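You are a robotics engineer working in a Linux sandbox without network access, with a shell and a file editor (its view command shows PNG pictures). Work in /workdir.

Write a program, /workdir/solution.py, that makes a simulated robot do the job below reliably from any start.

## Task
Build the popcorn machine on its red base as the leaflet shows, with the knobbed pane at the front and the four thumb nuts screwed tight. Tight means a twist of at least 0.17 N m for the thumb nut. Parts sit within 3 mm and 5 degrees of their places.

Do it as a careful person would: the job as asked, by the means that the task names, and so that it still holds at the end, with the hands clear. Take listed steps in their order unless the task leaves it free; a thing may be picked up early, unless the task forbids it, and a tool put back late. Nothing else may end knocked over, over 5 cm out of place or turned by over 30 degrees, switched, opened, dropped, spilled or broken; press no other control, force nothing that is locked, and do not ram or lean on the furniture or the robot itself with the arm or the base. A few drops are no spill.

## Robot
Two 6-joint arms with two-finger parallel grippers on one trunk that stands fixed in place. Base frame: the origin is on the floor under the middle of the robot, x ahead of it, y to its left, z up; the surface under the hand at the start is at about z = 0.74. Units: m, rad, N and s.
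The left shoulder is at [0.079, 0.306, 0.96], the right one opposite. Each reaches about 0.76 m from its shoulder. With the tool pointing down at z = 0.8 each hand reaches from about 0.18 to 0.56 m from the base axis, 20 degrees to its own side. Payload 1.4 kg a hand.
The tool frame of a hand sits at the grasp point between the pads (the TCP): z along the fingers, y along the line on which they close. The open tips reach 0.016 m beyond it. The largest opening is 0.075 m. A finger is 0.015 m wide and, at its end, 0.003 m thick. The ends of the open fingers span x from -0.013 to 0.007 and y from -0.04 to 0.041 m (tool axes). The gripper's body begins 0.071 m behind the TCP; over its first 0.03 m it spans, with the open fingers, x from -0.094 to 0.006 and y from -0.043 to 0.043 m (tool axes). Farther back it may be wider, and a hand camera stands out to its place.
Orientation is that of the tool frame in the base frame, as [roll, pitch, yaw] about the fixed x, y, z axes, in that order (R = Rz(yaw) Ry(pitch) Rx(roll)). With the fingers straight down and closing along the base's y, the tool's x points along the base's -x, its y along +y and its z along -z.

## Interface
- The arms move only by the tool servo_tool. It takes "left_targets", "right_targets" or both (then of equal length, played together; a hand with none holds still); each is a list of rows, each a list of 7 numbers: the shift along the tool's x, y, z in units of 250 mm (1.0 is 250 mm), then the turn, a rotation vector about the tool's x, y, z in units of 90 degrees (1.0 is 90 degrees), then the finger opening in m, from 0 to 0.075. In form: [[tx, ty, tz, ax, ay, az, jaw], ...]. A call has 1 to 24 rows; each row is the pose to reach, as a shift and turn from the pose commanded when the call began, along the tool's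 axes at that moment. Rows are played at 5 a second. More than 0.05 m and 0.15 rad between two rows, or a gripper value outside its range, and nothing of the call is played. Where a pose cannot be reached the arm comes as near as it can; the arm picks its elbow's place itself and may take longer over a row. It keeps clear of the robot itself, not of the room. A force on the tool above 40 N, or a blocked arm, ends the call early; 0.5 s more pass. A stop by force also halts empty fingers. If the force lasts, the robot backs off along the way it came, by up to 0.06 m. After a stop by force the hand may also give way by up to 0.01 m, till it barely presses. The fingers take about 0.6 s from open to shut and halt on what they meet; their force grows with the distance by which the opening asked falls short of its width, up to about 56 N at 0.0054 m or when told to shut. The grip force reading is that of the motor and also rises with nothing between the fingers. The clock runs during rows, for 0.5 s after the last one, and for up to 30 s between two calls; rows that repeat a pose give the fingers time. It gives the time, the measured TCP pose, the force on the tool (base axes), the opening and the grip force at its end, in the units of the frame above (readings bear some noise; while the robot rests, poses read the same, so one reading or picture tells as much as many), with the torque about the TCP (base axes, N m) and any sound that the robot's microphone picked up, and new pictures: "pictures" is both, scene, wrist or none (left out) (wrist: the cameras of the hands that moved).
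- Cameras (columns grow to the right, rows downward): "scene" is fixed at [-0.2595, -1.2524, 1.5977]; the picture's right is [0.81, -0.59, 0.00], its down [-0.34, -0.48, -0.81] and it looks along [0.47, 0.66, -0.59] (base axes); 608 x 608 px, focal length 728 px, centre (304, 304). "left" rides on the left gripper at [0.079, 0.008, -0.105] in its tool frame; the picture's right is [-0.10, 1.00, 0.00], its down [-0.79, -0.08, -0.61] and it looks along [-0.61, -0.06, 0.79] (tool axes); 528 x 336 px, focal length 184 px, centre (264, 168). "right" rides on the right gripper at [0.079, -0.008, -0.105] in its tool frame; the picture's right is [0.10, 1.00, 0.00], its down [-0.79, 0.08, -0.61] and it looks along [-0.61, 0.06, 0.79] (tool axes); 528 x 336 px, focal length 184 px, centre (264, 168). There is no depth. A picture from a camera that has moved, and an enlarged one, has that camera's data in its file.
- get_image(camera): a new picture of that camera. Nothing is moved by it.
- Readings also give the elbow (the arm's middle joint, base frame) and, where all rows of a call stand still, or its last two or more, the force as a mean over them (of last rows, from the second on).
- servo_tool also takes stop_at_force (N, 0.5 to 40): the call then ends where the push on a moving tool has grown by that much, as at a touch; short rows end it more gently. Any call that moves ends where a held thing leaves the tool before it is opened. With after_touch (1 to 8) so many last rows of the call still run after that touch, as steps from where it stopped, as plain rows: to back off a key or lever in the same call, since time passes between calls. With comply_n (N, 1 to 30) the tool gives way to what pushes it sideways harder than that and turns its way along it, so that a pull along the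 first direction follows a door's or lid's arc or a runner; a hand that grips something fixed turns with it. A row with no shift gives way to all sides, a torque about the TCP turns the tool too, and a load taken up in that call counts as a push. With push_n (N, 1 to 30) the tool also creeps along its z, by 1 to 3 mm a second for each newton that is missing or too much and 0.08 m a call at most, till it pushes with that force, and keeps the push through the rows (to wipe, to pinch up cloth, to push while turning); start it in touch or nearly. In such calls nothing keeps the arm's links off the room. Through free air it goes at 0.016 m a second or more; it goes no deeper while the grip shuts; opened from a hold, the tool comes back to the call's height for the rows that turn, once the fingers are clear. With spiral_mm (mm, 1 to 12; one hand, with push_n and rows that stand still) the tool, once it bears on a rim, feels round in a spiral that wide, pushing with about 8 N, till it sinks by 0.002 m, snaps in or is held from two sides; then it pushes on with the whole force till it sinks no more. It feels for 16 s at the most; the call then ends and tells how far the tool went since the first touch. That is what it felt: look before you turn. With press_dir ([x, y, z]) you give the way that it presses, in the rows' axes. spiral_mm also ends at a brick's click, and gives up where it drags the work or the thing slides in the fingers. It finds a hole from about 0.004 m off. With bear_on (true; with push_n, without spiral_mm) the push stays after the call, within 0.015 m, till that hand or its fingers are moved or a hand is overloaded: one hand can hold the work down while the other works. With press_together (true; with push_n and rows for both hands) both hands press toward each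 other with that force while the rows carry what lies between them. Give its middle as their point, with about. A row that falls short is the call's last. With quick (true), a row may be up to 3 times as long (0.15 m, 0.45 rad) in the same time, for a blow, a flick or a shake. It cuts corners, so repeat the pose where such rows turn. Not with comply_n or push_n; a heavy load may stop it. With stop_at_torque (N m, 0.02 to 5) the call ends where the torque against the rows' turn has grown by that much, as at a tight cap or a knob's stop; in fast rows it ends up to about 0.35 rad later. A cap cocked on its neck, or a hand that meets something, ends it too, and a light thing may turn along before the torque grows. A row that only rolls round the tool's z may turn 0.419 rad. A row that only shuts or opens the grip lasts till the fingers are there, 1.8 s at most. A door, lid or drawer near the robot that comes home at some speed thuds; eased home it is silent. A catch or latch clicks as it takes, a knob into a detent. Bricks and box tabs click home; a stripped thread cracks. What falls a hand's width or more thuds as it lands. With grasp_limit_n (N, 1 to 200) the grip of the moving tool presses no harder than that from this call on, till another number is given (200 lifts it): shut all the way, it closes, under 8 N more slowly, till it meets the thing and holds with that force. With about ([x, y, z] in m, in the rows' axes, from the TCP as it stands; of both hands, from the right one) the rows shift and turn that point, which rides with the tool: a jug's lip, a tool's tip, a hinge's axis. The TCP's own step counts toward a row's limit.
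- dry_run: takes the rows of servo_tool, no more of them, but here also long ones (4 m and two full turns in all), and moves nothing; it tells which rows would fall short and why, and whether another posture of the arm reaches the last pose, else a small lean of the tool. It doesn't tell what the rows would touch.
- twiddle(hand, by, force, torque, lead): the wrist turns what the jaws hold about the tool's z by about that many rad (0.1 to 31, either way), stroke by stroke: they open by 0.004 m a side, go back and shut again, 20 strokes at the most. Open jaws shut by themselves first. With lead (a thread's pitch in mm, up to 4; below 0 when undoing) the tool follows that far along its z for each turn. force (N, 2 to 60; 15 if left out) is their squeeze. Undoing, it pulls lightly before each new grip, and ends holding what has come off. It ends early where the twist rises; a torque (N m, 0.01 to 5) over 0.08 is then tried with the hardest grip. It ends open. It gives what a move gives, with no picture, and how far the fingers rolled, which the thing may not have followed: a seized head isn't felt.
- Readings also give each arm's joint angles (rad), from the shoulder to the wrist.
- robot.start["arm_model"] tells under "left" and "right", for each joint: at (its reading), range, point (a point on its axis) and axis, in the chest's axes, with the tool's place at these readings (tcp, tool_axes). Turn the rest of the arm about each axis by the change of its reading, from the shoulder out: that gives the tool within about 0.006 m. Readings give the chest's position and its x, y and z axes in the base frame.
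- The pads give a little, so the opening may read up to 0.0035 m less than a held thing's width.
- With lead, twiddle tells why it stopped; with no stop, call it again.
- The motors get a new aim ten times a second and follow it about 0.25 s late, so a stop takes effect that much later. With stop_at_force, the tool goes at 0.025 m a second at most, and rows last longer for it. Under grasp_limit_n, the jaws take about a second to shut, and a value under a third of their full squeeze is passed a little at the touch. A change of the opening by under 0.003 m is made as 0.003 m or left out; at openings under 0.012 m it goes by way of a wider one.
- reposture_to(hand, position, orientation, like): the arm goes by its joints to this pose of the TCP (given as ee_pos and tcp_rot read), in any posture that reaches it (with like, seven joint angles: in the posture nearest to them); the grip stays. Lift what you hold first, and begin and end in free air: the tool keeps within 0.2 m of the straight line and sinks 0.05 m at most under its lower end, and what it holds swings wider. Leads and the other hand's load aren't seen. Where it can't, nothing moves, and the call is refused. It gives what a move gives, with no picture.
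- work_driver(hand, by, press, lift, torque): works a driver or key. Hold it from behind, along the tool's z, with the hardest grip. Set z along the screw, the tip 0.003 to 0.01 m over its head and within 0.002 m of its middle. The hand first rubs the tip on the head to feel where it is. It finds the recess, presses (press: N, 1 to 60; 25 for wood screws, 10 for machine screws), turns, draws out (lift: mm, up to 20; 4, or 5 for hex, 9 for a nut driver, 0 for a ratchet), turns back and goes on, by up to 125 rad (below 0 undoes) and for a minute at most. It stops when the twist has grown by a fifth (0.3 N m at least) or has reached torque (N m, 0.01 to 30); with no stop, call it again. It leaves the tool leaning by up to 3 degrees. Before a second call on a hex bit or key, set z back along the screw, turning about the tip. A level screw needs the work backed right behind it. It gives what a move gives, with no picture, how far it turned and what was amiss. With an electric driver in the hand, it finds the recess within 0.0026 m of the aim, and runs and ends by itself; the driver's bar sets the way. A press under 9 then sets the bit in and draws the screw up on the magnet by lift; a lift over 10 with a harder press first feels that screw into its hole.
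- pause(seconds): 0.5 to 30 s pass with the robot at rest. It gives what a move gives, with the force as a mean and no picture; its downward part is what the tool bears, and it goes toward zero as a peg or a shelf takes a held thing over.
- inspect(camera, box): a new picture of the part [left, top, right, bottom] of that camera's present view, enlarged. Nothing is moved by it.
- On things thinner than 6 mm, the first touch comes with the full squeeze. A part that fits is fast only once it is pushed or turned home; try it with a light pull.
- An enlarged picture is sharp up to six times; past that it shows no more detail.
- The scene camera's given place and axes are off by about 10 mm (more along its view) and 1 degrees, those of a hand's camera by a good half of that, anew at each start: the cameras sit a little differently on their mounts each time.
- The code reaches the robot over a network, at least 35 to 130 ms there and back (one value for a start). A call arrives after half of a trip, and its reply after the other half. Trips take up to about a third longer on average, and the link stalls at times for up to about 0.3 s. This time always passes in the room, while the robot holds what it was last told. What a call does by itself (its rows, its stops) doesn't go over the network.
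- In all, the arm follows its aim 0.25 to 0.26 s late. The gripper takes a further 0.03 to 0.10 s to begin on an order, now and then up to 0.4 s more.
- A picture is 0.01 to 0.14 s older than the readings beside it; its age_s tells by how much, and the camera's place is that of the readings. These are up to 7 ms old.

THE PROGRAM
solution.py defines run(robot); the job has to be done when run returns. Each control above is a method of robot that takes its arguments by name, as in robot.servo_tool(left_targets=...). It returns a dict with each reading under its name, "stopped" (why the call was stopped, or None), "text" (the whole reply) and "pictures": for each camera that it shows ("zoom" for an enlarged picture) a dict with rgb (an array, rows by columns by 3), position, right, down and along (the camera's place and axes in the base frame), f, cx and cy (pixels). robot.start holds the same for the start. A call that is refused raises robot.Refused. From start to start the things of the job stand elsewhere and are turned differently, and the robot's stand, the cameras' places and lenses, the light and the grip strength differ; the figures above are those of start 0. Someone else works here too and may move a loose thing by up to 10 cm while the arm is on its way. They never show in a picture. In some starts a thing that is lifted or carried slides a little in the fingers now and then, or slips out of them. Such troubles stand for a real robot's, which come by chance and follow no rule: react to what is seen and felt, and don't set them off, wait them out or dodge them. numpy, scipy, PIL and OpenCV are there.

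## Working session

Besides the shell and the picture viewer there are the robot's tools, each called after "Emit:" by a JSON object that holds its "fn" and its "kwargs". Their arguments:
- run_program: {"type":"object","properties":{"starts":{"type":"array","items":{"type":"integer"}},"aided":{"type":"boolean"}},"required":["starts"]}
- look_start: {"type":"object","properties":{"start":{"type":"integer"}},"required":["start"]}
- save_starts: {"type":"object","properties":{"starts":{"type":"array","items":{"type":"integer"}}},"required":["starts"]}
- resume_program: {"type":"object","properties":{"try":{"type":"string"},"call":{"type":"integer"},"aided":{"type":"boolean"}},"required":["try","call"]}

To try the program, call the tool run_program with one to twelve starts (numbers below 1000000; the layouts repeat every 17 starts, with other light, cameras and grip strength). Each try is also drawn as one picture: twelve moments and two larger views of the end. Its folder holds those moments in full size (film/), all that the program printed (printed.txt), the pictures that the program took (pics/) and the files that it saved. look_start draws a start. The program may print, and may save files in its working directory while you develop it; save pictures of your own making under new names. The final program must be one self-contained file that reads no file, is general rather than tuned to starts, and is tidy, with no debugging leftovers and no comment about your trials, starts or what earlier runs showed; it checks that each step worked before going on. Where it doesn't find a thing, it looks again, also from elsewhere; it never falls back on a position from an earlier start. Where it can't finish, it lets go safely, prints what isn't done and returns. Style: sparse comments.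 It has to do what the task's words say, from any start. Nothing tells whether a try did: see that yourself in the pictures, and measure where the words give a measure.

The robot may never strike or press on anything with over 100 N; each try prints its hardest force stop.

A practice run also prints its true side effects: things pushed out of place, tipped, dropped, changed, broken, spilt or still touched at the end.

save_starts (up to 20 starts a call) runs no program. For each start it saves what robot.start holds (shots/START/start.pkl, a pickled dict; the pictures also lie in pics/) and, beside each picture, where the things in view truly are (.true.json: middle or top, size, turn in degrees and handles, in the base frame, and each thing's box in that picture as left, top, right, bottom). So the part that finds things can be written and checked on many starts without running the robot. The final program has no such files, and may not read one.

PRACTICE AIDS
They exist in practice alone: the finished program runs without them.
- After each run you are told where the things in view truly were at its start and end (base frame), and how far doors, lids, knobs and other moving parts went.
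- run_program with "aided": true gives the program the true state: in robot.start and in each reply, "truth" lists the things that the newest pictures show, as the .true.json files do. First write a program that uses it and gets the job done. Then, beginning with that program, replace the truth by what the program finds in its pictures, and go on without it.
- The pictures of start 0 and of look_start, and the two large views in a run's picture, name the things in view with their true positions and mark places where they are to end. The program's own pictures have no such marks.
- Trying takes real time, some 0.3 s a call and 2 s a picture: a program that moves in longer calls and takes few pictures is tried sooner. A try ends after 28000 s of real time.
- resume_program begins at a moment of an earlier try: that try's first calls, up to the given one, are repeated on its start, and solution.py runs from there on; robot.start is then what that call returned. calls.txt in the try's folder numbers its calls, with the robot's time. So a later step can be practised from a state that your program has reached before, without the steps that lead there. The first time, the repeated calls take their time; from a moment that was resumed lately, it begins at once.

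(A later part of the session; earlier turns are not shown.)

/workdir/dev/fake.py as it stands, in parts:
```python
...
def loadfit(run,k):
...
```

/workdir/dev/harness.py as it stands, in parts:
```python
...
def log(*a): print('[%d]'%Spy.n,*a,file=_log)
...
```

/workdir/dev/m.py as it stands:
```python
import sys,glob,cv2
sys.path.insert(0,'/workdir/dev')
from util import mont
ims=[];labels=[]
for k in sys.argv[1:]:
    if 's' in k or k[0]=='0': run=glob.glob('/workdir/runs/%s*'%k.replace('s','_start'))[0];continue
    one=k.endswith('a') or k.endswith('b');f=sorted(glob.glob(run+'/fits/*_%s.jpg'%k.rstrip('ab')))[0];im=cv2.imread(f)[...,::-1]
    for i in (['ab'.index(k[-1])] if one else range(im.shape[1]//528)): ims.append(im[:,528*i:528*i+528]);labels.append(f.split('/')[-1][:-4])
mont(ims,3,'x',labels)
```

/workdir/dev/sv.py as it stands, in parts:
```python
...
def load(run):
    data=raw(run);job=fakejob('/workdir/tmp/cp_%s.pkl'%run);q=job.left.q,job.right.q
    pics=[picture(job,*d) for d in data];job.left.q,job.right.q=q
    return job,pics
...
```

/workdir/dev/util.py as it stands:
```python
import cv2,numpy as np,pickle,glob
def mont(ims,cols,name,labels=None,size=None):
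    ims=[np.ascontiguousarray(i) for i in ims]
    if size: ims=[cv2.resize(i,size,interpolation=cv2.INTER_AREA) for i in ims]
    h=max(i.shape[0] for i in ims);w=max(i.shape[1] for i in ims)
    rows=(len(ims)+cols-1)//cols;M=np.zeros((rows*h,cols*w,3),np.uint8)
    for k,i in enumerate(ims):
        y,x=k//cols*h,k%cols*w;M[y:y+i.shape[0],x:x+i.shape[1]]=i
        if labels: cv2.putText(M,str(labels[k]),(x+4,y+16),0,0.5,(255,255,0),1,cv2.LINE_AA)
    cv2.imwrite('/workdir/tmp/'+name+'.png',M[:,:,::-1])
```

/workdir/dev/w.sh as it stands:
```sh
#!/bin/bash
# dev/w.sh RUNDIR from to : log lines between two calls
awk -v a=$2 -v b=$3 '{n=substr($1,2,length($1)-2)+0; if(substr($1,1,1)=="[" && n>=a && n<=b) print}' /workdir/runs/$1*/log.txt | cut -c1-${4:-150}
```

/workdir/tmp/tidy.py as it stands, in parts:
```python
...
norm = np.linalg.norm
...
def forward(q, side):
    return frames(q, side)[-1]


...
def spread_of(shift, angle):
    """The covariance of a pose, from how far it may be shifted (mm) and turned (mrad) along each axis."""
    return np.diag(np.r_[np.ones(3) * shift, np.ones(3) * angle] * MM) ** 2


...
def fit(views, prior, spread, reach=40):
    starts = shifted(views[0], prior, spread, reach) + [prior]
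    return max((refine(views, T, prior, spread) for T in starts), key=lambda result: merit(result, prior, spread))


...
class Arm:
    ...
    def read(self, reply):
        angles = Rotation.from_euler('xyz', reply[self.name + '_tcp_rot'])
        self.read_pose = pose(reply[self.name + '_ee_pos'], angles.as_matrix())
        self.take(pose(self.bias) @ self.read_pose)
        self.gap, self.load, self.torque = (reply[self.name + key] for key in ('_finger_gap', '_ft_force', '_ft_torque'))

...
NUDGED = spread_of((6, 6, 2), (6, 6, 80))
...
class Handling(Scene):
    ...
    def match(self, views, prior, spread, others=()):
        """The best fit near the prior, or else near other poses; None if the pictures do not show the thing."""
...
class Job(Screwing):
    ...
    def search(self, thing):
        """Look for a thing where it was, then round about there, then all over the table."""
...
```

View /workdir/tmp/x.png

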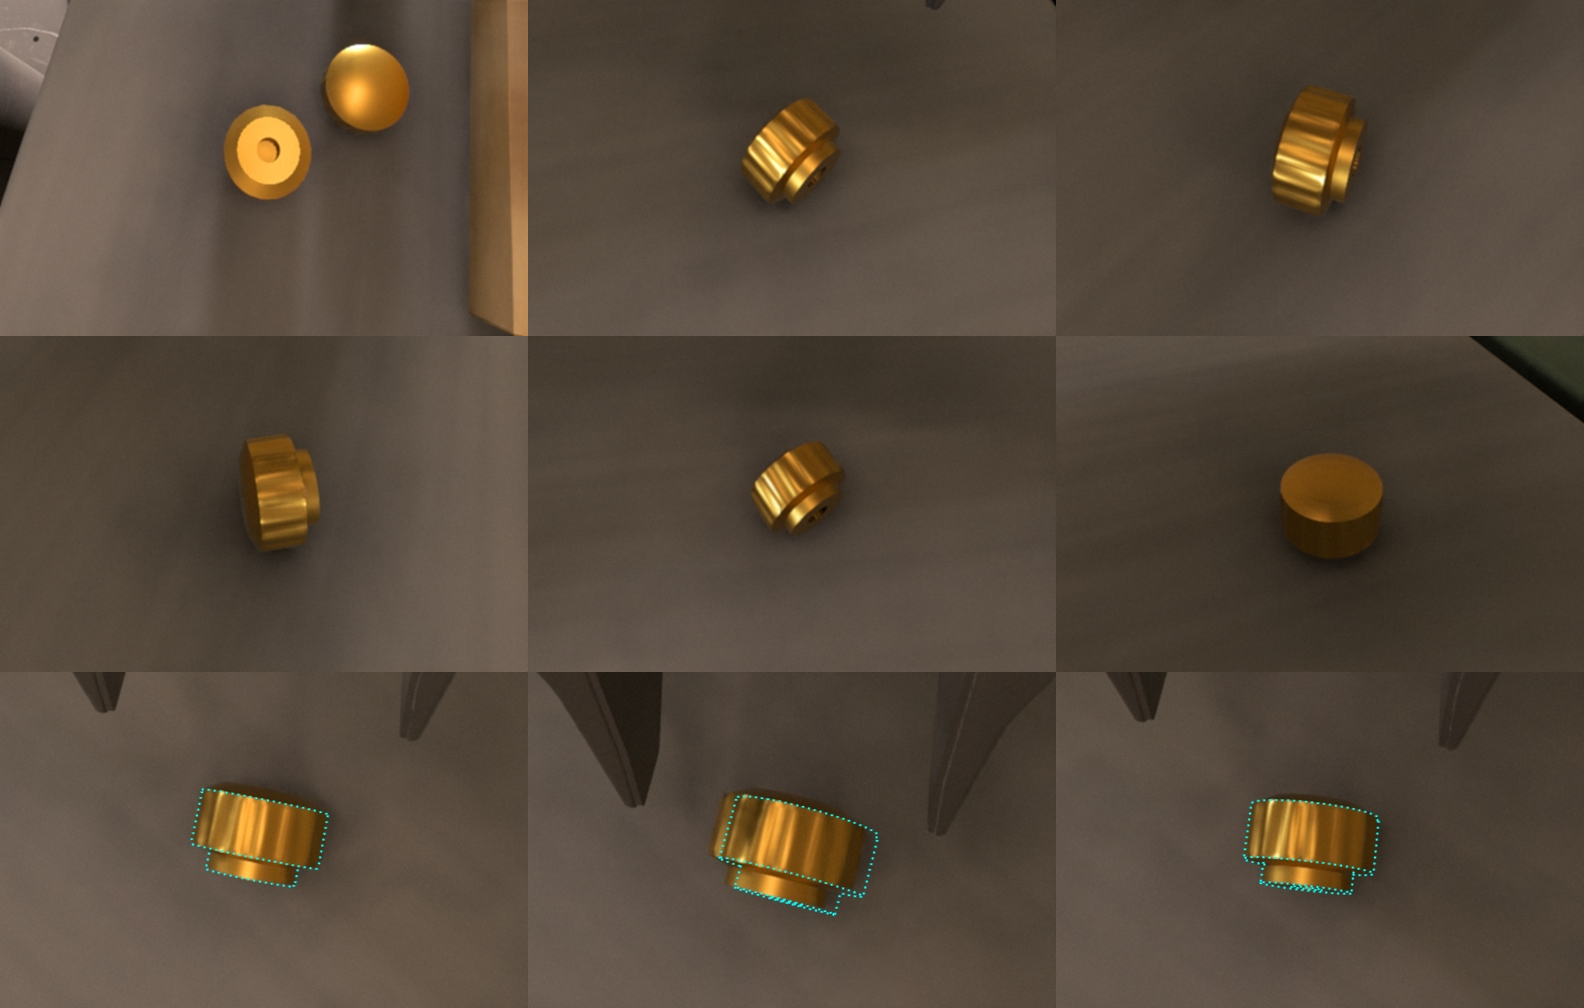

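```bash
cd /workdir && cat > dev/t70.py <<'EOF'
# python dev/t70.py RUN from to : TCP of sends
exec(open('/workdir/dev/load.py').read())
np.set_printoptions(precision=0)
f=open(glob.glob('/workdir/runs/%s*'%sys.argv[1])[0]+'/sends.pkl','rb')
while 1:
    try: n,side,who,a0,q0,aims,q,sag,held,ins=pickle.load(f)
    except EOFError: break
    if int(sys.argv[2])<=n<=int(sys.argv[3]):
        A,B=forward(np.float64(aims[-1]),side),forward(q,side)
        print(n,'LR'[side<0],'<'.join(who),len(aims),'aim',A[:3,3]*1000,'at',B[:3,3]*1000,'z',B[:3,2]*100,'lag',(aims[-1]-q)*1000,'sag',sag*1000,held or '')
EOF
dev/w.sh 036_start61 255 300 150; python dev/t70.py 036_start61 262 280; dev/w.sh 036_start61 735 775 200;  python dev/t70.py 036_start61 735 756
```

```text
[258]    fit 0258_54 base/r 0.78 0.88 [-0.4  0.9 -1.   0.3 -0.1  0.7]
[258]    fit 0258_55 pot/r 0.74 0.81 [ 0.3  1.7  1.   8.4 -5.2  0. ]
[260]    fit 0260_56 base/l 0.79 0.87 [ 0.9  1.7  0.1 -3.4  0.1  0.6]
[260]    fit 0260_57 pot/l 0.62 0.92 [ 0.2 -0.1  0.   0.2 -6.9  0.1]
[260]    sight [-0.3  0.9  0.5 -0.9 -1.1  0.8] [ 0.5  1.7  1.1  9.1 -9.   0.1] [ 0.8  1.5 -0.1 -3.6 -2.5  0.7]
[260]    leans []
[260] PLACED pot [ 0.8 -0.3  0.2  0.8 -3.6  3.6] 0.18
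[262] CHECKPOINT 2 time 362
[263] TRUTH 2 [('pan', [0.0, -1.0, 6.0], 0), ('heater', [0.0, 0.0, 10.0], 0), ('pot', [1.0, -1.0, 45.0], 0)]
[263] STEP 3 ('stirrer',) wall 503 cpu 76 sim 362
[263] direct stirrer inf
[263] relay stirrer right 1.94 [ 311.2 -677.2  738.8] [-8.4 -2.3 29. ] [ 0.7  0.2 -0.6]
[267]    fit 0267_58 stirrer/r 0.48 0.71 [-2.3 -0.1 -1.4 -0.3 -0.8 39.8]
[269]    fit 0269_59 stirrer/r 0.47 0.53 [-0.4  2.5 -1.   4.2 -0.8 29.6]
[271] gap stirrer 16.2
[274]   HELD [-4.  -1.2 -9.5 -3.6 21.7 -0.3] [ -0.7 -28.5  33.6 -21.9  -4.2  -0.6] [  3.8  -4.9  33.5 -23.5  -3.6   5.4] 2
[275] CHECKPOINT trouble_0275 time 378
[275] TROUBLE the right arm is held back persist>install>fetch>relay>pick>pick>reach:796
[275] direct stirrer inf
[275] relay stirrer right 1.04 [ 359.1 -649.4  738.8] [-8.4 -2.3 29. ] [ 0.7  0.2 -0.6]
[278]    fit 0278_60 stirrer/r 0.46 0.64 [  1.3  -0.8   0.6   7.7   2.1 -69.2]
[284] direct stirrer 0.82
[288]    fit 0288_61 stirrer/r 0.51 0.98 [-1.1  0.8 -0.8 -0.3  0.2 -1.4]
[290]    fit 0290_62 stirrer/r 0.52 0.98 [-0.7 -0.8  0.1  0.2  0.  -5.3]
[292] gap stirrer 17.0
[296]    fit 0296_63 stirrer/r 0.60 0.99 [-0.4  0.9  0.6 12.   8.9  5.3]
[298] view left 0.33 0.87 0.13 0.0
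262 L glide<travel<rest 21 aim [ 180.  500. 1060.] at [ 185.  501. 1061.] z [ 26.  42. -87.] lag [15. -2.  0. 12.  0.  4.] sag [0. 0. 0. 0. 0. 0.] 
264 R glide<travel<grasp 13 aim [ 633. -171.  812.] at [ 635. -169.  818.] z [ 31.  73. -61.] lag [-4.  4. 15. -7. -8. -8.] sag [ 0. -0. -0. -0.  0. -0.] 
266 R steer<line<reach 2 aim [ 631. -174.  804.] at [ 632. -170.  811.] z [ 31.  73. -61.] lag [ -8.  14.   0.   0. -13. -10.] sag [ 0. -0. -0. -0.  0. -0.] 
268 R steer<line<reach 4 aim [ 640. -141.  784.] at [ 644. -144.  790.] z [ 28.  75. -60.] lag [ 5.  9.  3.  3. -7. -4.] sag [-0.  0. -5.  4. -4. -1.] 
270 R steer<line<reach 5 aim [ 642. -126.  768.] at [ 645. -131.  774.] z [ 25.  75. -61.] lag [  6.  18. -15.  11. -13. -10.] sag [-0. -1.  9. -0. -3. -2.] 
271 R grip<grasp<pick 6 aim [ 642. -126.  768.] at [ 647. -131.  774.] z [ 25.  75. -61.] lag [  5.   1.  23. -16. -11.  -0.] sag [-0.  4. -6.  2. -4. -2.] 
272 R steer<line<reach 5 aim [ 649. -130.  823.] at [ 644. -130.  800.] z [ 23.  75. -62.] lag [ -3. -53.  29. -16.  -5.  -6.] sag [-0.  4. -6.  2. -4. -2.] stirrer
273 R steer<line<reach 3 aim [ 650. -133.  833.] at [ 647. -132.  820.] z [ 25.  76. -60.] lag [ -5. -39.  39. -30.  -9.  -6.] sag [ -1. -40.  35. -21.  -4.  -3.] stirrer
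274 R steer<line<reach 2 aim [ 647. -127.  817.] at [ 650. -130.  823.] z [ 26.  76. -60.] lag [  4.  -5.  33. -24.  -4.   5.] sag [ -1. -28.  34. -22.  -4.  -1.] stirrer
277 R glide<travel<set_down 33 aim [ 366. -648.  812.] at [ 369. -645.  815.] z [ 62. -47. -63.] lag [ -8.  11.   9. -28.   6.   8.] sag [-0.  4. -6.  2. -4. -2.] stirrer
280 R steer<line<reach 4 aim [ 360. -646.  775.] at [ 361. -642.  777.] z [ 63. -44. -64.] lag [ -9.  16.  -2. -21. -12.  -8.] sag [-0.  4. -6.  2. -4. -2.] stirrer
[738]    fit 0738_200 base/r 0.82 1.00 [ 1.   0.2 -0.7 -0.  -0.8  0.8]
[738]    fit 0738_201 post/r 0.58 0.79 [ 0.4 -0.5  0.   1.2  3.5  0.7]
[740]    fit 0740_202 base/l 0.66 0.95 [ 2.7 -2.1  2.5 -3.   2.1  1.7]
[740]    fit 0740_203 post/l 0.70 0.80 [  0.2  -0.5   1.    5.  -10.7 -12.5]
[740]    sight [ 1.   0.2  1.  -0.5 -2.6  1.1] [ 0.7 -0.4  1.   6.  -4.7 -6.7] [ 2.7 -2.4  2.7 -2.7  0.3  1.8]
[740]    leans []
[740] PLACED post [ 0.2  0.   0.9 -2.6  7.3 -1.8] 0.29
[743] CHECKPOINT 8 time 1081
[744] TRUTH 8 [('pan', [-1.0, -1.0, 6.0], 0), ('heater', [-1.0, -0.0, 10.0], 0), ('pot', [-1.0, -0.0, 45.0], 0), ('stirrer', [-5.0, 8.0, 42.0], 0), ('lid', [-1.0, 1.0, 78.0], 0), ('post', [-81.0, 63.0
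[744] STEP 9 ('narrow pane',) wall 1396 cpu 155 sim 1081
[744] direct narrow pane 1.38
[744] view right 0.24 0.5 0.33 0.0
[745]   ! servo_tool {'right hand out of reach, approached as far as the arm can': "row 14 (row 14: the arm can't take that pose from this posture; short by 0.028 m and 0.07 rad)"}
[746] CHECKPOINT trouble_0746 time 1086
[746] TROUBLE the right arm was stopped on its way persist>install>fetch>pick>pick>grasp>view>travel:932
[746] direct narrow pane 1.5
[746] view right 0.26 0.63 0.33 0.0
[749]    fit 0749_204 narrow pane/r 0.51 0.90 [ 4.  -3.2  1.3  2.7  4.6  7.5]
[758] gap narrow pane 2.2
[762] view left 0.48 0.93 0.0 0.0
[767]    fit 0767_205 base/r 0.00 0.50 [-3.   0.4 -8.1 -2.8 -2.8 10.6]
[767]    fit 0767_206 post/r 0.00 0.50 [ -3.4  -2.6   2.5 -24.   -2.4  13.5]
[767]    fit 0767_207 post/r 0.49 0.96 [-0.1 -1.6  1.4  4.2  2.6 -0.5]
[769]    fit 0769_208 base/l 0.68 0.99 [ 2.9  1.1 -1.6 -1.4 -1.5 -0.5]
[769]    fit 0769_209 post/l 0.71 0.73 [-0.1 -0.3 -0.3 -0.2 -2.5  1.9]
[769]    fit 0769_210 post/l 0.67 0.51 [-0.  -0.1 -0.   0.5 -1.5  0. ]
[769]    fit 0769_211 narrow pane/l 0.61 0.81 [-1.9  2.7  2.7 -2.5 -2.8  0.6]
[769]    sight [ 0.7 -2.5  1.2  0.4 -0.2 -0.7] [ 0.1  2.6  2.2 -0.9 -2.4  1.1] [ 1.3  1.6 -0.9 -1.7 -2.8  0.3]
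[769]    leans [array([ 0.2, -0. ]), array([0.3, 0.7])]
[774]    fit 0774_212 base/r 0.00 0.50 [-7.2 -4.6 -4.8  4.8 -0.9  1.4]
[774]    fit 0774_213 post/r 0.00 0.50 [ -1.1  -1.5  -2.7 -33.6  -3.7   3.5]
[774]    fit 0774_214 post/r 0.64 0.31 [-1.1 -2.8 -1.8 -8.2  0.5  2.6]
735 R let_go<install<persist 4 aim [ 335. -331.  889.] at [ 335. -331.  889.] z [ 18.  15. -97.] lag [-0. -0. -0.  1. -2. -4.] sag [-0. -0. -0.  0. -0. -0.] 
736 R steer<line<let_go 4 aim [ 331. -335.  928.] at [ 330. -333.  923.] z [ 18.  15. -97.] lag [ -8. -13.  -9.   8.  -6. -12.] sag [-0. -0. -0.  0. -0. -0.] 
743 L glide<travel<rest 27 aim [ 180.  500. 1060.] at [ 183.  500. 1058.] z [ 26.  41. -88.] lag [  8.   4. -14.  15.  -5.  -3.] sag [-0. -0. -0. -0.  0.  0.] 
745 R glide<travel<view 36 aim [419.  83. 928.] at [ 201. -233. 1351.] z [94. 34. -9.] lag [ 620. 1401.  -89. -320.  250. -456.] sag [-0. -0. -0.  0. -0. -0.] 
748 R glide<travel<view 18 aim [397.  72. 927.] at [399.  69. 932.] z [ 52.  30. -80.] lag [ 12.  10.   2. -10.  14.   0.] sag [-0. -0. -0.  0. -0. -0.] 
751 R glide<travel<grasp 15 aim [483.  60. 906.] at [481.  56. 910.] z [ -2.  80. -60.] lag [  4.  18. -18.  -4.   4.   9.] sag [-0. -0. -0.  0. -0. -0.] 
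753 R steer<line<reach 2 aim [483.  63. 902.] at [483.  59. 906.] z [ -2.  80. -60.] lag [  8.  14. -13.  -3.   8.  11.] sag [-0. -0. -0.  0. -0. -0.] 
754 R steer<line<reach 5 aim [483.  92. 879.] at [483.  88. 882.] z [ -2.  80. -60.] lag [  7.  13. -17.   3.   7.  11.] sag [ 0.  0. -3.  1.  0.  1.] 
755 R steer<line<reach 4 aim [482. 105. 869.] at [485. 103. 875.] z [ -2.  80. -60.] lag [  8.   7.   8. -14.   7.   8.] sag [ 0.  0. -7.  6.  0.  1.] 
756 R steer<line<reach 2 aim [479. 103. 873.] at [482. 101. 868.] z [ -2.  79. -61.] lag [  6. -19.  19. -15.   5.   3.] sag [ 1. -3. 15. -7.  0.  1.] 
```

```bash
cd /workdir && dev/w.sh 036_start61 908 950 130; echo; dev/w.sh 036_start66 880 1075 130 | grep -v -E "fit .* (post|base)/|leans|sight" | head -110
```

```text
[909]    fit 0909_305 base/r 0.69 0.50 [-0.2  0.3 -0.6  0.1  0.   0. ]
[909]    fit 0909_306 post/r 0.69 0.48 [-0.4  0.5  0.8 -4.1 14.7 -3.6]
[909]    fit 0909_307 post/r 0.00 0.17 [  0.8   0.9   0.4 -14.4 -21.3  25.1]
[911]    fit 0911_308 base/l 0.66 0.99 [  4.1   0.7   1.   -6.2 -10.6   8. ]
[911]    fit 0911_309 post/l 0.66 0.86 [-0.2 -0.1 -0.  -3.2 -7.7  1. ]
[911]    fit 0911_310 post/l 0.59 0.60 [0.1 0.  0.1 1.1 2.6 0.4]
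[911]    fit 0911_311 narrow pane/l 0.71 0.90 [ 0.9  0.7 -0.2  3.7 -8.8 -2.1]
[911]    sight [ 0.   0.7 -0.8  2.1  3.   1.6] [ 0.9  0.6 -0.2  3.6 -8.6 -2.2] [ 3.7  0.7  0.7 -3.  -6.3  2.3]
[911]    leans [array([-0.2, -0.1]), array([-0.5, -0.6])]
[911] PLACED narrow pane [ 0.3 -0.4  1.3  3.1  1.4 -1.2] 0.43
[913] CHECKPOINT 10 time 1370
[914] TRUTH 10 [('pan', [-1.0, -1.0, 6.0], 0), ('heater', [-1.0, -0.0, 10.0], 0), ('pot', [-1.0, -0.0, 45.0], 0), ('stirrer', [-5.
[914] STEP 11 ('wide pane',) wall 1952 cpu 241 sim 1370
[914] direct wide pane inf
[914] pass 3.62 [(69, array([330. , -20. , 904.3]), array([-62.,   0., 119.]), array([ 0.9,  0. , -0.5]), array([ 41.3,   0. , 119
[914] view right 0.22 0.73 0.17 0.0
[916]    fit 0916_312 wide pane/r 0.00 0.54 [ 3.4 -3.9  0.9 -1.4 -5.1  5.2]
[917] CHECKPOINT trouble_0917 time 1377
[917] TROUBLE the wide pane is not where it was persist>install>fetch>pick>pick>grasp:1508
[920] view left 0.25 0.46 0.25 0.0
[924]    fit 0924_313 wide pane/l 0.48 0.93 [-0.  -1.2 -0.6  0.3  0.   1.7]
[926] direct wide pane inf
[926] pass 3.89 [(101, array([330. , -20. , 904.3]), array([-64.,   0.,  70.]), array([ 0.9,  0. , -0.5]), array([ 62.,   0., 119.
[926] view right 0.21 0.79 0.17 0.0
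[930]    fit 0930_314 wide pane/r 0.00 0.52 [  5.1  -3.7   2.3  -2.5 -14.9  -1.4]
[931] CHECKPOINT trouble_0931 time 1406
[931] TROUBLE the wide pane is not where it was persist>install>fetch>pick>pick>grasp:1508
[934] view left 0.26 0.5 0.25 0.0
[938]    fit 0938_315 wide pane/l 0.47 0.96 [ 1.7  1.4 -0.2 -0.4  0.3  2.4]
[940] direct wide pane inf
[940] pass 4.1 [(81, array([330. , -20. , 904.3]), array([-64.,   0.,  70.]), array([ 0.9,  0. , -0.5]), array([ 41.3,   0. , 119.
[940] view right 0.22 0.83 0.17 0.0
[944]    fit 0944_316 wide pane/r 0.42 0.55 [ 2.5  0.   1.3  4.2  3.3 10. ]

[880] gap wide pane 2.2
[884] view left 0.36 1.0 0.0 0.0
[891]    fit 0891_349 wide pane/l 0.65 0.73 [-0.7  0.2 -0.7  5.2 -4.8  0. ]
[898]    fit 0898_356 wide pane/l 0.65 0.68 [-0.8  3.9 -0.   0.3  2.6 -2.4]
[898] hover [-0.2 -1.7 -1.4 -4.7 -8.   0.1]
[898]   slot 1 0.2 1
[903]    fit 0903_363 wide pane/l 0.60 0.75 [-0.8  0.8  0.4  2.9  3.3 -0.3]
[903] hover [  1.5   0.8   0.3   9.7 -14.3  -7.6]
[904]   catch 0.0 0.4 [-0.9  0.4 -4.7] [-0.2  0.  -0.1]
[905]   lodged 3.1 -3.0 -1.2
[910]    fit 0910_370 wide pane/l 0.63 0.72 [-0.9  0.5 -0.   3.8  1.1 -0.3]
[910] hover [ 0.  -0.2  0.  -5.9  3.   2.1]
[910]   second [ 0.  -0.2  0. ] [ 2.  -0.1 -8.4] [1. 0. 0.] [0. 1. 0.]
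[911]   catch 0.0 -0.7 [-2.1 -0.7 -0.5] [ 2.3  0.2 -3.8]
[912]   catch 0.3 -1.4 [ 3.  -1.4 -6.9] [ 0.6 -0.1 -2.7]
[913]   sunk 0 [  4.9  -2.   87.9  -9.6 -15.7  -1. ]
[914]   sunk 0 [  4.7  -1.8  53.8  -8.8 -15.5   0.3]
[915]   sunk 0 [  4.5  -2.   17.7  -5.3 -15.9  -2.9]
[916]   sunk 0 [ 2.4 -1.2  0.6 -9.2 -1.9 -8.5]
[917]   sunk 1 [ 2.3 -0.7  0.  -4.1 -0.5 -6.7]
[923]    fit 0923_377 wide pane/l 0.74 0.91 [ 0.4 -0.6  3.3 10.9  4.6 -0.4]
[923] PLACED wide pane [  3.1  -1.6  18.2 -17.7   2.3  -8.5] 6.06
[926] view right 0.23 0.38 0.4 0.01
[927] view left 0.38 0.99 0.53 0.0
[932]    fit 0932_381 wide pane/r 0.53 0.99 [  2.9  -1.2  -3.  -28.8   6.5 -13.5]
[934]    fit 0934_385 wide pane/l 0.57 0.43 [ 1.2 -0.2 -5.5 14.9  0.2  3.6]
[934] PLACED wide pane [-2.4  0.4  5.8 -5.9  1.5 -9.8] 1.92
[935] CHECKPOINT trouble_0935 time 1405
[935] TROUBLE the wide pane does not sit right persist>install:2261
[935] direct wide pane 1.2
[938] view right 0.23 0.3 0.44 0.01
[941]    fit 0941_386 wide pane/r 0.62 1.00 [-0.8 -1.1 -0.3  0.7  2.3 -3.1]
[948] gap wide pane 2.2
[951] view left 0.38 0.97 0.0 0.0
[958]    fit 0958_393 wide pane/l 0.62 0.55 [ -4.1   2.    4.   -3.8  -3.8 -19.7]
[964]    fit 0964_400 wide pane/l 0.59 0.49 [-2.3  3.   0.1  8.7  3.2 -2.5]
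[964] hover [-0.5  3.5 -1.2 -5.2 -2.1 -2.8]
[964]   slot 1 0.2 1
[969]    fit 0969_407 wide pane/l 0.64 0.60 [-2.1 -0.6  0.3 -1.9  7.8 -0.6]
[969] hover [  1.5  -3.8   0.8   5.9 -14.8   0.2]
[974]    fit 0974_414 wide pane/l 0.66 0.61 [-1.1 -0.6 -1.8  3.4 -2.4 -0.5]
[974] hover [ 0.8  0.5 -2.9  3.3  0.   2. ]
[975]   catch 0.0 -0.1 [-0.5 -0.1 -3.4] [ 1.2  0.3 -1.8]
[976]   catch 0.3 -0.7 [ 1.8 -0.7 -8.5] [ 0.7 -0.2 -1.9]
[977]   lodged 4.2 -1.6 -1.6
[982]    fit 0982_421 wide pane/l 0.64 0.54 [ 1.1 -0.2  1.7  0.9 -4.7 -0.3]
[982] hover [-2.3  0.6  3.3  4.  14.5  4.3]
[987]    fit 0987_428 wide pane/l 0.63 0.50 [ 1.4  1.2 -0.7  0.5  0.9 -0.2]
[987] hover [ 0.5  1.8  1.7 -1.9  2.2 -3.6]
[992]    fit 0992_435 wide pane/l 0.64 0.51 [ -3.2   3.8 -11.7  -4.6   6.5 -14.4]
[992] hover [ -0.4   0.4 -15.8  -4.5  -9.8   2.8]
[997]    fit 0997_442 wide pane/l 0.68 0.55 [-0.   1.9 12.9  0.9  4.  -0.8]
[997] hover [-0.3 -4.8 11.7  4.1 -2.   6. ]
[998] CHECKPOINT trouble_0998 time 1494
[998] TROUBLE the wide pane could not be held over its place persist>install>seat>slot>hover:1965
[999] direct wide pane 0.75
[1003] view left 0.35 0.98 0.0 0.0
[1010]    fit 1010_449 wide pane/l 0.62 0.72 [-1.5  3.2  0.5  3.5  3.2 -7.3]
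[1016]    fit 1016_456 wide pane/l 0.60 0.74 [-0.9  1.5  1.   7.   6.3 -4.2]
[1016] hover [-2.3  0.1  1.7  4.4  1.2  4.2]
[1016]   slot 1 0.2 1
[1021]    fit 1021_463 wide pane/l 0.59 0.83 [-0.8  0.5 -0.9  3.5  4.5 -1.4]
[1021] hover [ 0.6  0.4  0.3  0.  -8.8 -5. ]
[1022]   catch 0.0 0.5 [ 0.5  0.5 -3.7] [0.5 0.1 0.4]
[1023]   lodged 3.3 -3.1 -0.5
[1028]    fit 1028_470 wide pane/l 0.61 0.76 [-0.5  0.7  0.2  2.2  4.4 -0.2]
[1028] hover [-1.8 -0.7  1.6 -2.4  5.   5.7]
[1033]    fit 1033_477 wide pane/l 0.61 0.75 [-0.4  0.7 -0.2  2.7  4.1 -0.2]
[1033] hover [ 1.1  0.5 -2.   1.1 -5.5 -0.1]
[1033]   second [ 1.1  0.5 -2. ] [ 1.3 -0.3 -9.2] [1. 0. 0.] [0. 1. 0.]
[1034]   catch 0.0 1.3 [-0.4  1.3 -3.6] [ 0.5 -0.1 -1. ]
[1035]   sunk 0 [  5.   -1.2  88.4  -8.9 -18.5   4.2]
[1036]   sunk 0 [  4.8  -1.5  55.7  -8.5 -18.1   4. ]
[1037]   sunk 0 [ 4.6 -0.4 36.   6.2 -9.9 -2.1]
[1038]   sunk 1 [ 4.5 -0.7 32.   6.9 -5.4 -4.7]
[1039]   sunk 2 [ 3.9  0.6 31.  11.2  0.3 -6.6]
[1040]   sunk 3 [ 2.6  0.5 29.8 11.9  5.3 -7.4]
[1041]   slot 1 0.2 -1
[1046]    fit 1046_484 wide pane/l 0.56 0.75 [-1.7 -1.   0.8 -5.5 13.3 -1.9]
[1046] hover [  3.3  -1.8   1.9   2.4 -21.9  -5. ]
[1051]    fit 1051_491 wide pane/l 0.57 0.80 [-0.4  0.3  2.9  2.5  2.7 -1.3]
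[1051] hover [ 0.3 -1.7  3.7  1.2 -6.8  3.6]
[1056]    fit 1056_498 wide pane/l 0.56 0.87 [-0.8  0.8 -3.4  5.1  3.5 -1.7]
[1056] hover [ 0.6 -1.1 -3.1 -2.8 -3.9 -1.1]
[1061]    fit 1061_505 wide pane/l 0.57 0.86 [-0.7  0.7  0.2  3.5  4.6 -1.4]
[1061] hover [ 1.5 -1.2 -2.6 -5.6 -3.9  0.5]
[1062]   catch 0.0 -1.0 [-3.   1.   0.1] [ 1.6  0.2 -2.1]
[1063]   catch 0.3 3.4 [ 3.9 -3.4 -2.3] [ 0.3 -0.1 -0.9]
[1064]   catch 0.6 5.4 [ 1.1 -5.4 -5. ] [ 1.8  0.4 -3.4]
[1065]   lodged 1.8 -0.6 2.7
[1071]    fit 1071_512 wide pane/l 0.60 0.79 [-0.3  1.1 -0.8  2.7  6.   0.6]
[1071] hover [-1.6 -0.4  0.3  2.4  2.8  7.1]
[1071]   second [-1.6 -0.4  0.3] [-1.1  0.7 -8.1] [1. 0. 0.] [-0. -1. -0.]
[1072]   catch 0.0 1.0 [ 0.2 -1.  -6.5] [ 0.9 -0.1 -2. ]
[1073]   sunk 0 [  3.   -1.6  87.2 -11.9 -12.7   7.1]
[1074]   sunk 0 [  2.9  -2.5  51.3 -11.9 -13.9   4. ]
[1075]   sunk 0 [  2.8  -2.   15.9 -11.8 -11.9   0.7]
```

```bash
cd /workdir && dev/w.sh 036_start66 916 935 130 | grep -v leans; dev/w.sh 036_start66 1075 1095 130 | grep -E "sunk|PLACED"; python dev/t70.py 036_start66 912 922;  python dev/m.py 036s66 370 377 381 385 036s61 312 313
```

```text
[916]   sunk 0 [ 2.4 -1.2  0.6 -9.2 -1.9 -8.5]
[917]   sunk 1 [ 2.3 -0.7  0.  -4.1 -0.5 -6.7]
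[921]    fit 0921_371 base/r 0.89 0.50 [ -3.2  -3.7 -15.4  -0.7  -3.7   2.7]
[921]    fit 0921_372 post/r 0.00 0.96 [  0.7   1.1  -0.1  -2.4 -15.8  -2.1]
[921]    fit 0921_373 post/r 0.00 0.50 [-0.7  1.  -1.2  4.9 -6.6 14.3]
[923]    fit 0923_374 base/l 0.00 0.50 [ 4.3  1.6 -6.9 -2.7 -4.6 12.6]
[923]    fit 0923_375 post/l 0.55 0.20 [  3.4  -9.4  -3.6  -6.6 -11.7  -0.8]
[923]    fit 0923_376 post/l 0.56 0.27 [ 0.3 -0.8 -1.6 -5.3 -6.4 31. ]
[923]    fit 0923_377 wide pane/l 0.74 0.91 [ 0.4 -0.6  3.3 10.9  4.6 -0.4]
[923]    sight [  0.9  -1.2 -15.4  -2.7  -0.6   1.1] [ 0.4 -0.6  3.  10.4  4.1 -0.6] [ 2.3 -3.5 -2.5 -0.8 -1.   2.3]
[923] PLACED wide pane [  3.1  -1.6  18.2 -17.7   2.3  -8.5] 6.06
[926] view right 0.23 0.38 0.4 0.01
[927] view left 0.38 0.99 0.53 0.0
[932]    fit 0932_378 base/r 0.68 0.98 [ -0.2  -1.4 -10.6   2.2   6.9   0.5]
[932]    fit 0932_379 post/r 0.52 0.40 [ -1.6  -0.7   1.3 -14.3  13.9  20.1]
[932]    fit 0932_380 post/r 0.52 0.28 [-0.  -0.2  0.1  3.3  0.7 -0.2]
[932]    fit 0932_381 wide pane/r 0.53 0.99 [  2.9  -1.2  -3.  -28.8   6.5 -13.5]
[934]    fit 0934_382 base/l 0.65 0.79 [ 1.2  0.7  4.6 -1.2 -0.1 -3. ]
[934]    fit 0934_383 post/l 0.43 0.19 [ 0.3 -0.6 -0.   0.5  0.2 -0.5]
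[934]    fit 0934_384 post/l 0.48 0.12 [ 0.  -0.2 -0.3 -1.1  5.1  0.4]
[934]    fit 0934_385 wide pane/l 0.57 0.43 [ 1.2 -0.2 -5.5 14.9  0.2  3.6]
[934]    sight [-1.2 -2.3  7.4 -2.4  5.5 -0.9] [  4.4  -1.1  -5.1 -13.    0.   -2.2] [ 1.3  0.2  3.2 -0.8  2.2 -3.1]
[934] PLACED wide pane [-2.4  0.4  5.8 -5.9  1.5 -9.8] 1.92
[935] CHECKPOINT trouble_0935 time 1405
[935] TROUBLE the wide pane does not sit right persist>install:2261
[935] direct wide pane 1.2
[1075]   sunk 0 [  2.8  -2.   15.9 -11.8 -11.9   0.7]
[1076]   sunk 0 [ 0.7 -1.6  0.5 -5.  -1.8  1.2]
[1077]   sunk 1 [ 0.9 -1.7 -0.6 -6.1 -1.6 -1.7]
[1083] PLACED wide pane [ 1.2  0.4 -0.6 -6.6  0.1 -4.5] 0.22
912 R steer<bear<catch 2 aim [ 449. -435. 1034.] at [ 449. -436. 1036.] z [ 71.  39. -58.] lag [ 6.  6. -2.  5. 10.  2.] sag [ -2.  -7.   1. -11. -14.   4.] wide pane
913 R steer<bear<sink 5 aim [ 455. -427.  996.] at [ 456. -432. 1005.] z [ 68.  37. -63.] lag [ 6. 12. 16.  1. -9.  7.] sag [ -2.  -7.   1. -11. -14.   4.] wide pane
914 R steer<bear<sink 5 aim [ 454. -426.  962.] at [ 457. -432.  971.] z [ 68.  37. -63.] lag [ 5. 10. 18.  1. -9.  8.] sag [ -2.  -7.   1. -11. -14.   4.] wide pane
915 R steer<bear<sink 5 aim [ 453. -426.  928.] at [ 457. -432.  935.] z [ 68.  36. -63.] lag [  3.  11.   6.  17. -13.   3.] sag [ -2.  -7.   1. -11. -14.   4.] wide pane
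916 R steer<bear<sink 13 aim [ 457. -427.  908.] at [ 458. -433.  918.] z [ 69.  37. -62.] lag [ 8. 20.  6.  3. -1.  9.] sag [ -2.  -7.   1. -11. -14.   4.] wide pane
917 R steer<bear<sink 13 aim [ 448. -431.  899.] at [ 458. -433.  917.] z [ 69.  37. -62.] lag [-3. 26. 18. 18. 16. 12.] sag [ -2.  -7.   1. -11. -14.   4.] wide pane
918 R let_go<install<persist 4 aim [ 458. -433.  917.] at [ 457. -432.  916.] z [ 69.  37. -62.] lag [-2.  0. -1. -4. -2. -3.] sag [-0. -0.  0. -0. -0.  0.] 
919 R steer<line<let_go 4 aim [ 434. -448.  945.] at [ 433. -446.  937.] z [ 68.  36. -63.] lag [ -5. -14.  -7.   1. -12. -12.] sag [-0. -0.  0. -0. -0.  0.] 
```

View /workdir/tmp/x.png

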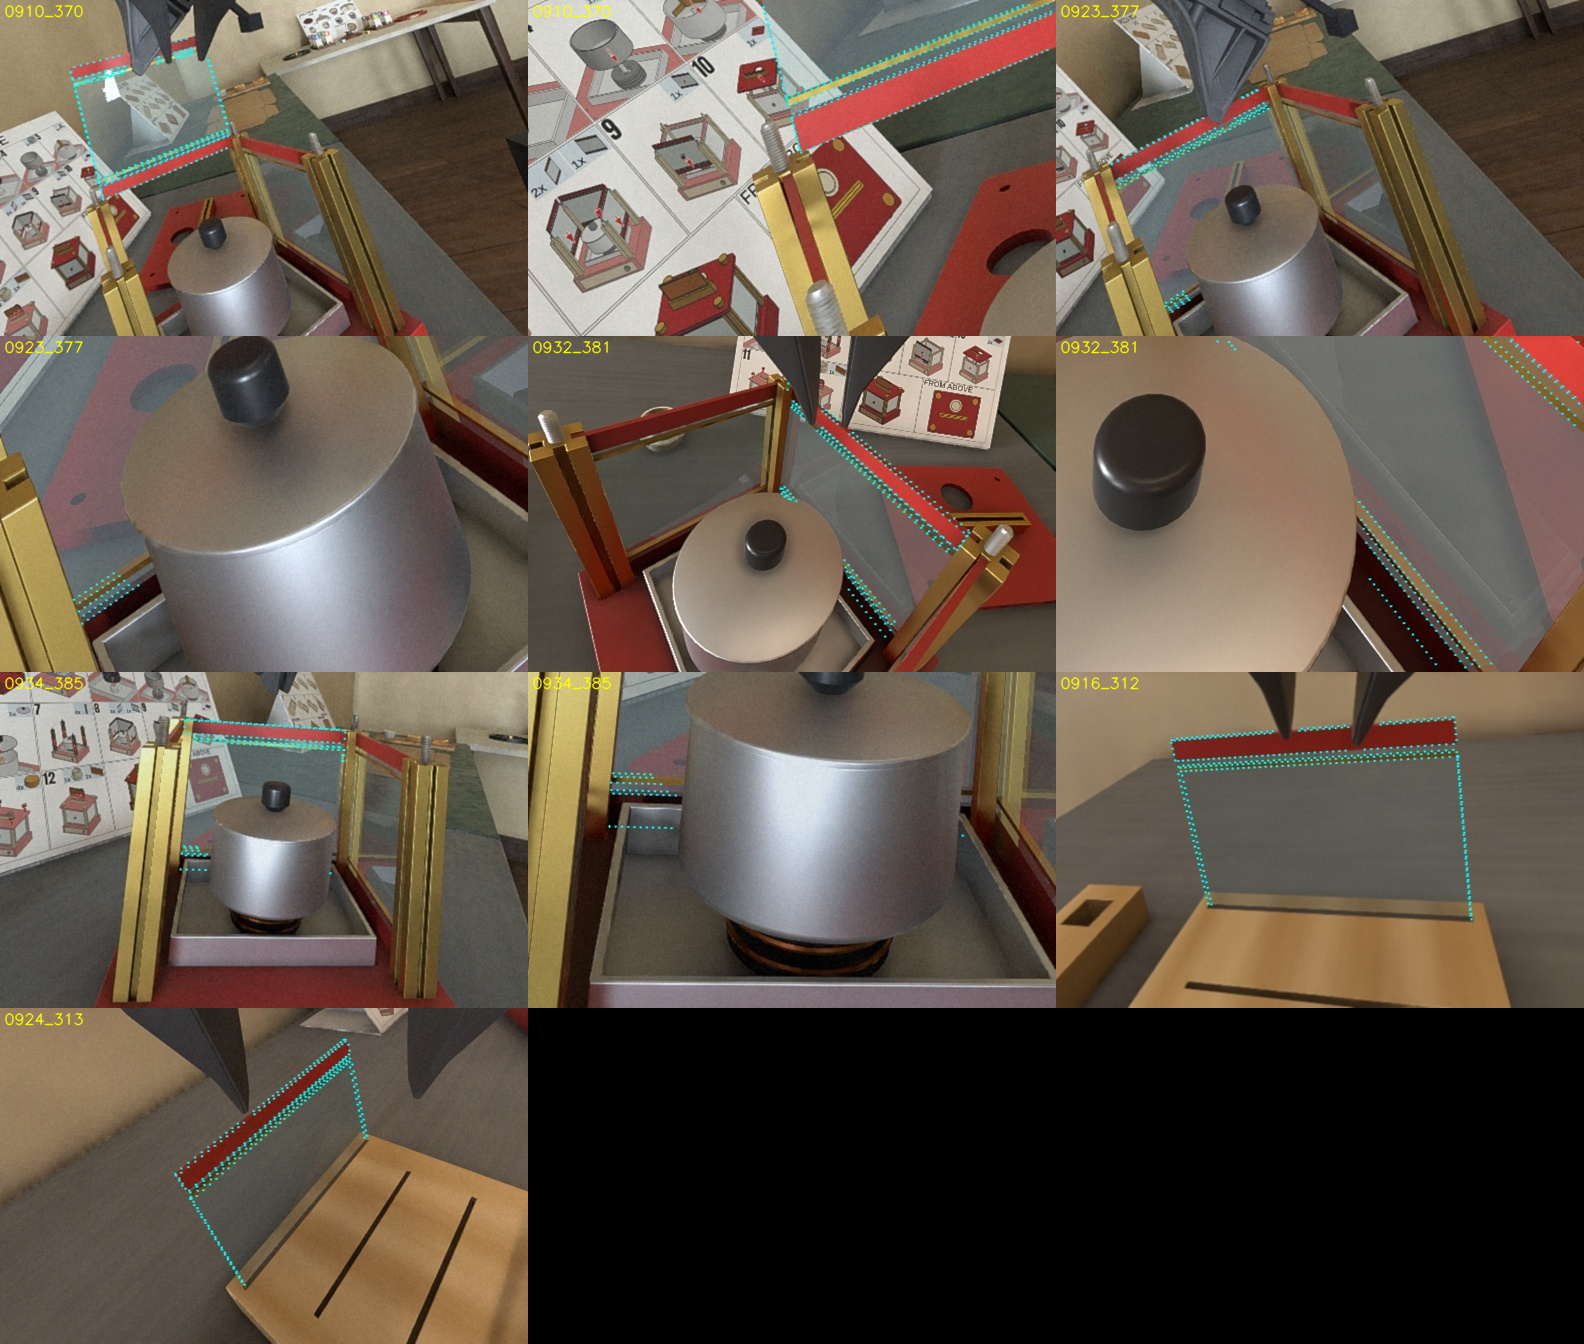

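```bash
cd /workdir && cat > dev/t44.py <<'EOF'
import re,glob,sys,numpy as np
np.set_printoptions(precision=1,suppress=True,linewidth=200)
rows=[];S=[]
for d in sorted(glob.glob('/workdir/runs/%s*'%sys.argv[1])):
    step=0;pend=[]
    for l in open(d+'/log.txt'):
        m=re.search(r'STEP (\d+)',l)
        if m: step=int(m[1])
        m=re.search(r'fit (\d+)_(\d+) ([a-z ]+)/(.) (\S+) (\S+) \[(.*)\]',l)
        if m: pend.append((d[-2:],step,int(m[1]),int(m[2]),m[3],m[4],float(m[5]),np.array(m[7].split(),float)))
        m=re.match(r'\[(\d+)\]    sight \[(.*?)\] \[(.*?)\] \[(.*?)\]',l)
        if m:
            rows+=[p for p in pend if p[2]>=int(m[1])-2];pend=[];S.append((d[-2:],step,int(m[1]),*(np.array(m[k].split(),float) for k in(2,3,4))))
print(len(S),'sights')
for name in('base','post','roof','frame'):
    for cam in'rl':
        R=[r for r in rows if r[4]==name and r[5]==cam and r[6]>0 and not(name=='post' and r[1]<9) and not(name=='roof' and r[1]<14)];D=np.array([r[7] for r in R])
        print(name,cam,len(R),'xy',np.percentile(np.linalg.norm(D[:,:2],axis=1),(50,90,99,100)),'z',np.percentile(abs(D[:,2]),(50,90,99,100)))
print('big base moves')
for s in S:
    if np.linalg.norm(s[3][:3])>6.5: print(*s)
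print('big left errors')
for s in S:
    if np.linalg.norm(s[5][:3])>10: print(*s)
for r in rows:
    if r[4]=='base' and r[6]>0 and np.linalg.norm(r[7][:3])>(8 if r[5]=='r' else 11): print(*r)
EOF
python dev/t44.py 036
```

```text
1121 sights
base r 513 xy [0.9 2.1 5.2 7.9] z [ 0.5  1.5  3.9 15.4]
base l 777 xy [ 2.1  4.3  7.4 12.4] z [ 0.9  3.2  5.9 15.9]
post r 402 xy [0.7 2.1 3.7 5.5] z [0.4 1.4 3.4 5.1]
post l 836 xy [ 0.3  1.9  5.3 10. ] z [0.2 1.4 3.6 9.3]
roof r 297 xy [0.9 2.5 4.  4.8] z [0.6 1.8 3.1 5.2]
roof l 303 xy [3.2 5.3 6.7 7.5] z [1.7 4.1 5.9 6.1]
frame r 107 xy [1.3 3.5 4.7 5.3] z [0.2 1.4 3.1 3.3]
frame l 150 xy [0.4 1.5 3.6 3.7] z [0.1 0.9 2.6 2.8]
big base moves
39 12 1194 [ 5.2 -2.   3.8 -1.7 -3.3  4.1] [ 4.  -2.2  4.5 -5.8 -0.7  5.1] [-5.8  0.3 -3.5 -0.1  6.2 -7.6]
39 13 1265 [-4.9 -4.5 -4.3  6.9  2.8 -1.1] [-0.1 -0.3 -0.1 -3.1 -3.7  2.8] [-0.9  3.8  0.  -2.3  5.5 -4.3]
66 10 848 [-7.1 -2.6  1.4 -2.1  3.1 -4.3] [ -1.4  -2.   -0.1 -15.4  28.8  -2.3] [ 1.2 -1.7  1.9  1.1 -1.7  0.5]
66 11 923 [  0.9  -1.2 -15.4  -2.7  -0.6   1.1] [ 0.4 -0.6  3.  10.4  4.1 -0.6] [ 2.3 -3.5 -2.5 -0.8 -1.   2.3]
66 11 934 [-1.2 -2.3  7.4 -2.4  5.5 -0.9] [  4.4  -1.1  -5.1 -13.    0.   -2.2] [ 1.3  0.2  3.2 -0.8  2.2 -3.1]
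66 11 958 [ 1.1 -0.4  9.2  3.6 -3.2  0.1] [-4.1 -0.9  2.8  7.8  0.6 -4.2] [ 0.9  0.  -0.6  0.1 -2.9 -0.4]
big left errors
66 11 992 [-1.6 -0.4  2.8  0.1 -0.2  0.8] [ -1.7  -1.  -11.1   4.    7.4  -1.5] [ 3.6 -0.6 11.  -2.2 -1.7 -1.8]
66 10 815 312 base r 0.6 [ 4.1  6.3  4.3 -3.7 -4.4 -2.2]
66 11 921 371 base r 0.89 [ -3.2  -3.7 -15.4  -0.7  -3.7   2.7]
66 11 932 378 base r 0.68 [ -0.2  -1.4 -10.6   2.2   6.9   0.5]
66 11 992 432 base l 0.52 [ 2.9 -3.8 13.4  7.4 -6.7 -4.8]
66 13 1216 613 base l 0.73 [ 7.7 -9.7  2.3  6.7 -5.4  0.7]
68 11 828 322 base l 0.67 [  3.8  -4.4 -10.8  -3.4  -5.5   2.7]
68 13 974 418 base l 0.57 [  9.8   0.6 -15.9 -12.2  -1.8  12.5]
```

```bash
cd /workdir && cat > dev/t45.py <<'EOF'
exec(open('/workdir/dev/fake.py').read())
import re
np.set_printoptions(precision=1)
sc=[]
for d in sorted(glob.glob('/workdir/runs/%s*'%sys.argv[1])):
    L=open(d+'/log.txt').read().split('\n');out=[]
    for i,l in enumerate(L):
        m=re.search(r'fit (\d+)_(\d+) ([a-z ]*(pane|sign))/(.) (\S+)',l)
        if m and 'view' in L[i-1] and ('gap' in L[i+1] or 'CHECKPOINT tr' in L[i+1]):
            s=float(m[6])
            if not s:
                name,T,prior,score,views=loadfit(d.split('/')[-1],m[2]);f=fit(views,prior,NUDGED+spread_of(0,15),50);out.append('%s!%.2f'%(m[3][:2],f[1]))
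            else: out.append('%s%.2f'%(m[3][:2],s))
    print(d[-2:],*out)
EOF
python dev/t45.py 036; dev/w.sh 036_start68 690 860 130 | grep -v -E " fit |leans|sight|hover" | head -70
```

```text
39 na0.63 na0.73 na0.66 wi0.79 wi0.74 kn0.60 si0.87
42 na0.60 na0.55 wi0.44 wi0.56 kn0.65 si0.87
48 na0.48 na0.51 wi0.54 wi0.62 kn0.42 si0.81
50 na0.60 na0.69 na0.63 na0.67 wi0.52 wi0.74 wi0.69 kn0.51 si0.87 si0.58
55 na0.48 na0.51 wi0.49 wi0.59 kn0.62 si0.82
57 na0.54 na0.68 na0.40 wi0.43 wi0.57 wi0.41 kn0.55 si0.85
60 na0.54 na0.66 na0.62 wi0.55 wi0.58 kn0.50 si0.74
61 na0.51 na0.51 na0.58 wi!0.37 wi!0.33 wi0.42 wi0.42 wi0.47 kn0.46 si0.89
64 na0.61 na0.58 na0.71 wi0.67 wi0.62 wi0.59 kn0.60 kn0.68 kn0.78 si0.81 si0.76
66 na0.56 na0.57 wi0.58 wi0.59 wi0.62 kn0.59 si0.85
68 na0.69 na0.60 wi0.54 kn0.59 si0.84
70 na0.66 na0.62 wi0.45 kn0.62 si0.82
[703]   slot 1 0.2 1
[715]   catch 0.0 1.4 [ 1.4 -0.  -4.4] [ 1.  -0.3 -1.2]
[716]   lodged 5.3 1.2 -5.1
[726]   second [ 0.3 -0.5  0.1] [-0.7 -1.9 -7.8] [-0. -1.  0.] [ 1. -0.  0.]
[727]   catch 0.0 1.3 [ 1.3  0.1 -4.9] [ 0.4  0.5 -0.3]
[728]   sunk 0 [  2.3  -4.9  90.2 -17.7 -13.9   5.8]
[729]   sunk 0 [  1.7  -4.2  55.5 -19.4  -8.    1.2]
[730]   sunk 0 [  1.3  -3.8  21.3 -17.2  -7.8   1.2]
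[731]   sunk 0 [ 1.  -0.9  0.9  1.1 -5.   2.2]
[732]   sunk 1 [ 1.  -0.5  1.2  1.6 -4.8  0.5]
[738] PLACED narrow pane [-0.7 -1.2  1.4  4.2 -0.9 -4.6] 0.46
[741] CHECKPOINT 10 time 1054
[742] TRUTH 10 [('pan', [-1.0, -1.0, 6.0], 0), ('heater', [-0.0, -0.0, 10.0], 0), ('pot', [-1.0, 1.0, 45.0], 0), ('lid', [-1.0, 1.
[742] STEP 11 ('wide pane',) wall 1464 cpu 162 sim 1054
[742] direct wide pane 1.45
[742] view right 0.23 0.58 0.17 0.0
[751] gap wide pane 2.3
[755] view left 0.33 0.98 0.0 0.0
[769]   slot 1 0.2 1
[775]   catch 0.0 0.3 [-1.2  0.3 -4.9] [-0.9 -0.4  0.8]
[776]   lodged -2.6 -1.0 -0.7
[777]   slot 1 0.2 -1
[788]   catch 0.0 -3.0 [ 0.2 -3.  -3.9] [ 2.5  0.8 -2.5]
[789]   lodged -2.5 0.5 0.1
[790]   slot 1 0.2 1
[796]   catch 0.0 -2.0 [-1.2 -2.  -2. ] [ 0.4 -0.5 -0.7]
[797]   catch 0.3 -2.2 [-0.7 -2.2 -7.3] [-0.6 -0.7 -0.7]
[798]   lodged -3.8 -2.8 -0.1
[799]   slot 1 0.2 -1
[805]   catch 0.0 0.7 [ 0.1 -0.7 -3.4] [ 1.   0.1 -0.1]
[806]   catch 0.3 5.2 [  0.9  -5.2 -11.7] [ 1.2  0.3 -1.6]
[807]   lodged -4.4 2.6 2.1
[809] CHECKPOINT trouble_0809 time 1159
[809] TROUBLE the wide pane did not go in persist>install>seat:2222
[810] direct wide pane 0.71
[814] view left 0.34 0.99 0.0 0.0
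[828]   slot 1 0.2 1
[840]   catch 0.0 2.3 [-3.4  2.3  1.1] [ 0.3 -0.1 -1. ]
[841]   catch 0.3 1.2 [-1.4  1.2 -3.7] [-3.3 -1.5  1.1]
[842]   lodged 0.2 -2.3 0.9
[852]   second [ 0.  -1.3  1.6] [-0.9 -1.2 -7. ] [1. 0. 0.] [0. 1. 0.]
[853]   catch 0.0 0.6 [-0.1  0.6 -4.1] [ 1.5  0.5 -2.1]
[854]   sunk 0 [  2.5  -1.9  88.7  -8.3 -19.3   1.2]
[855]   sunk 0 [  3.3  -1.5  53.3  -5.3 -14.7   4.8]
[856]   sunk 0 [  2.9  -1.1  18.2  -5.9 -12.4   3. ]
[857]   sunk 0 [ 1.5  0.3  0.4 -6.6 -2.9 -3.5]
[858]   sunk 1 [ 0.8  0.1  0.9 -2.9 -2.3 -6.1]
```

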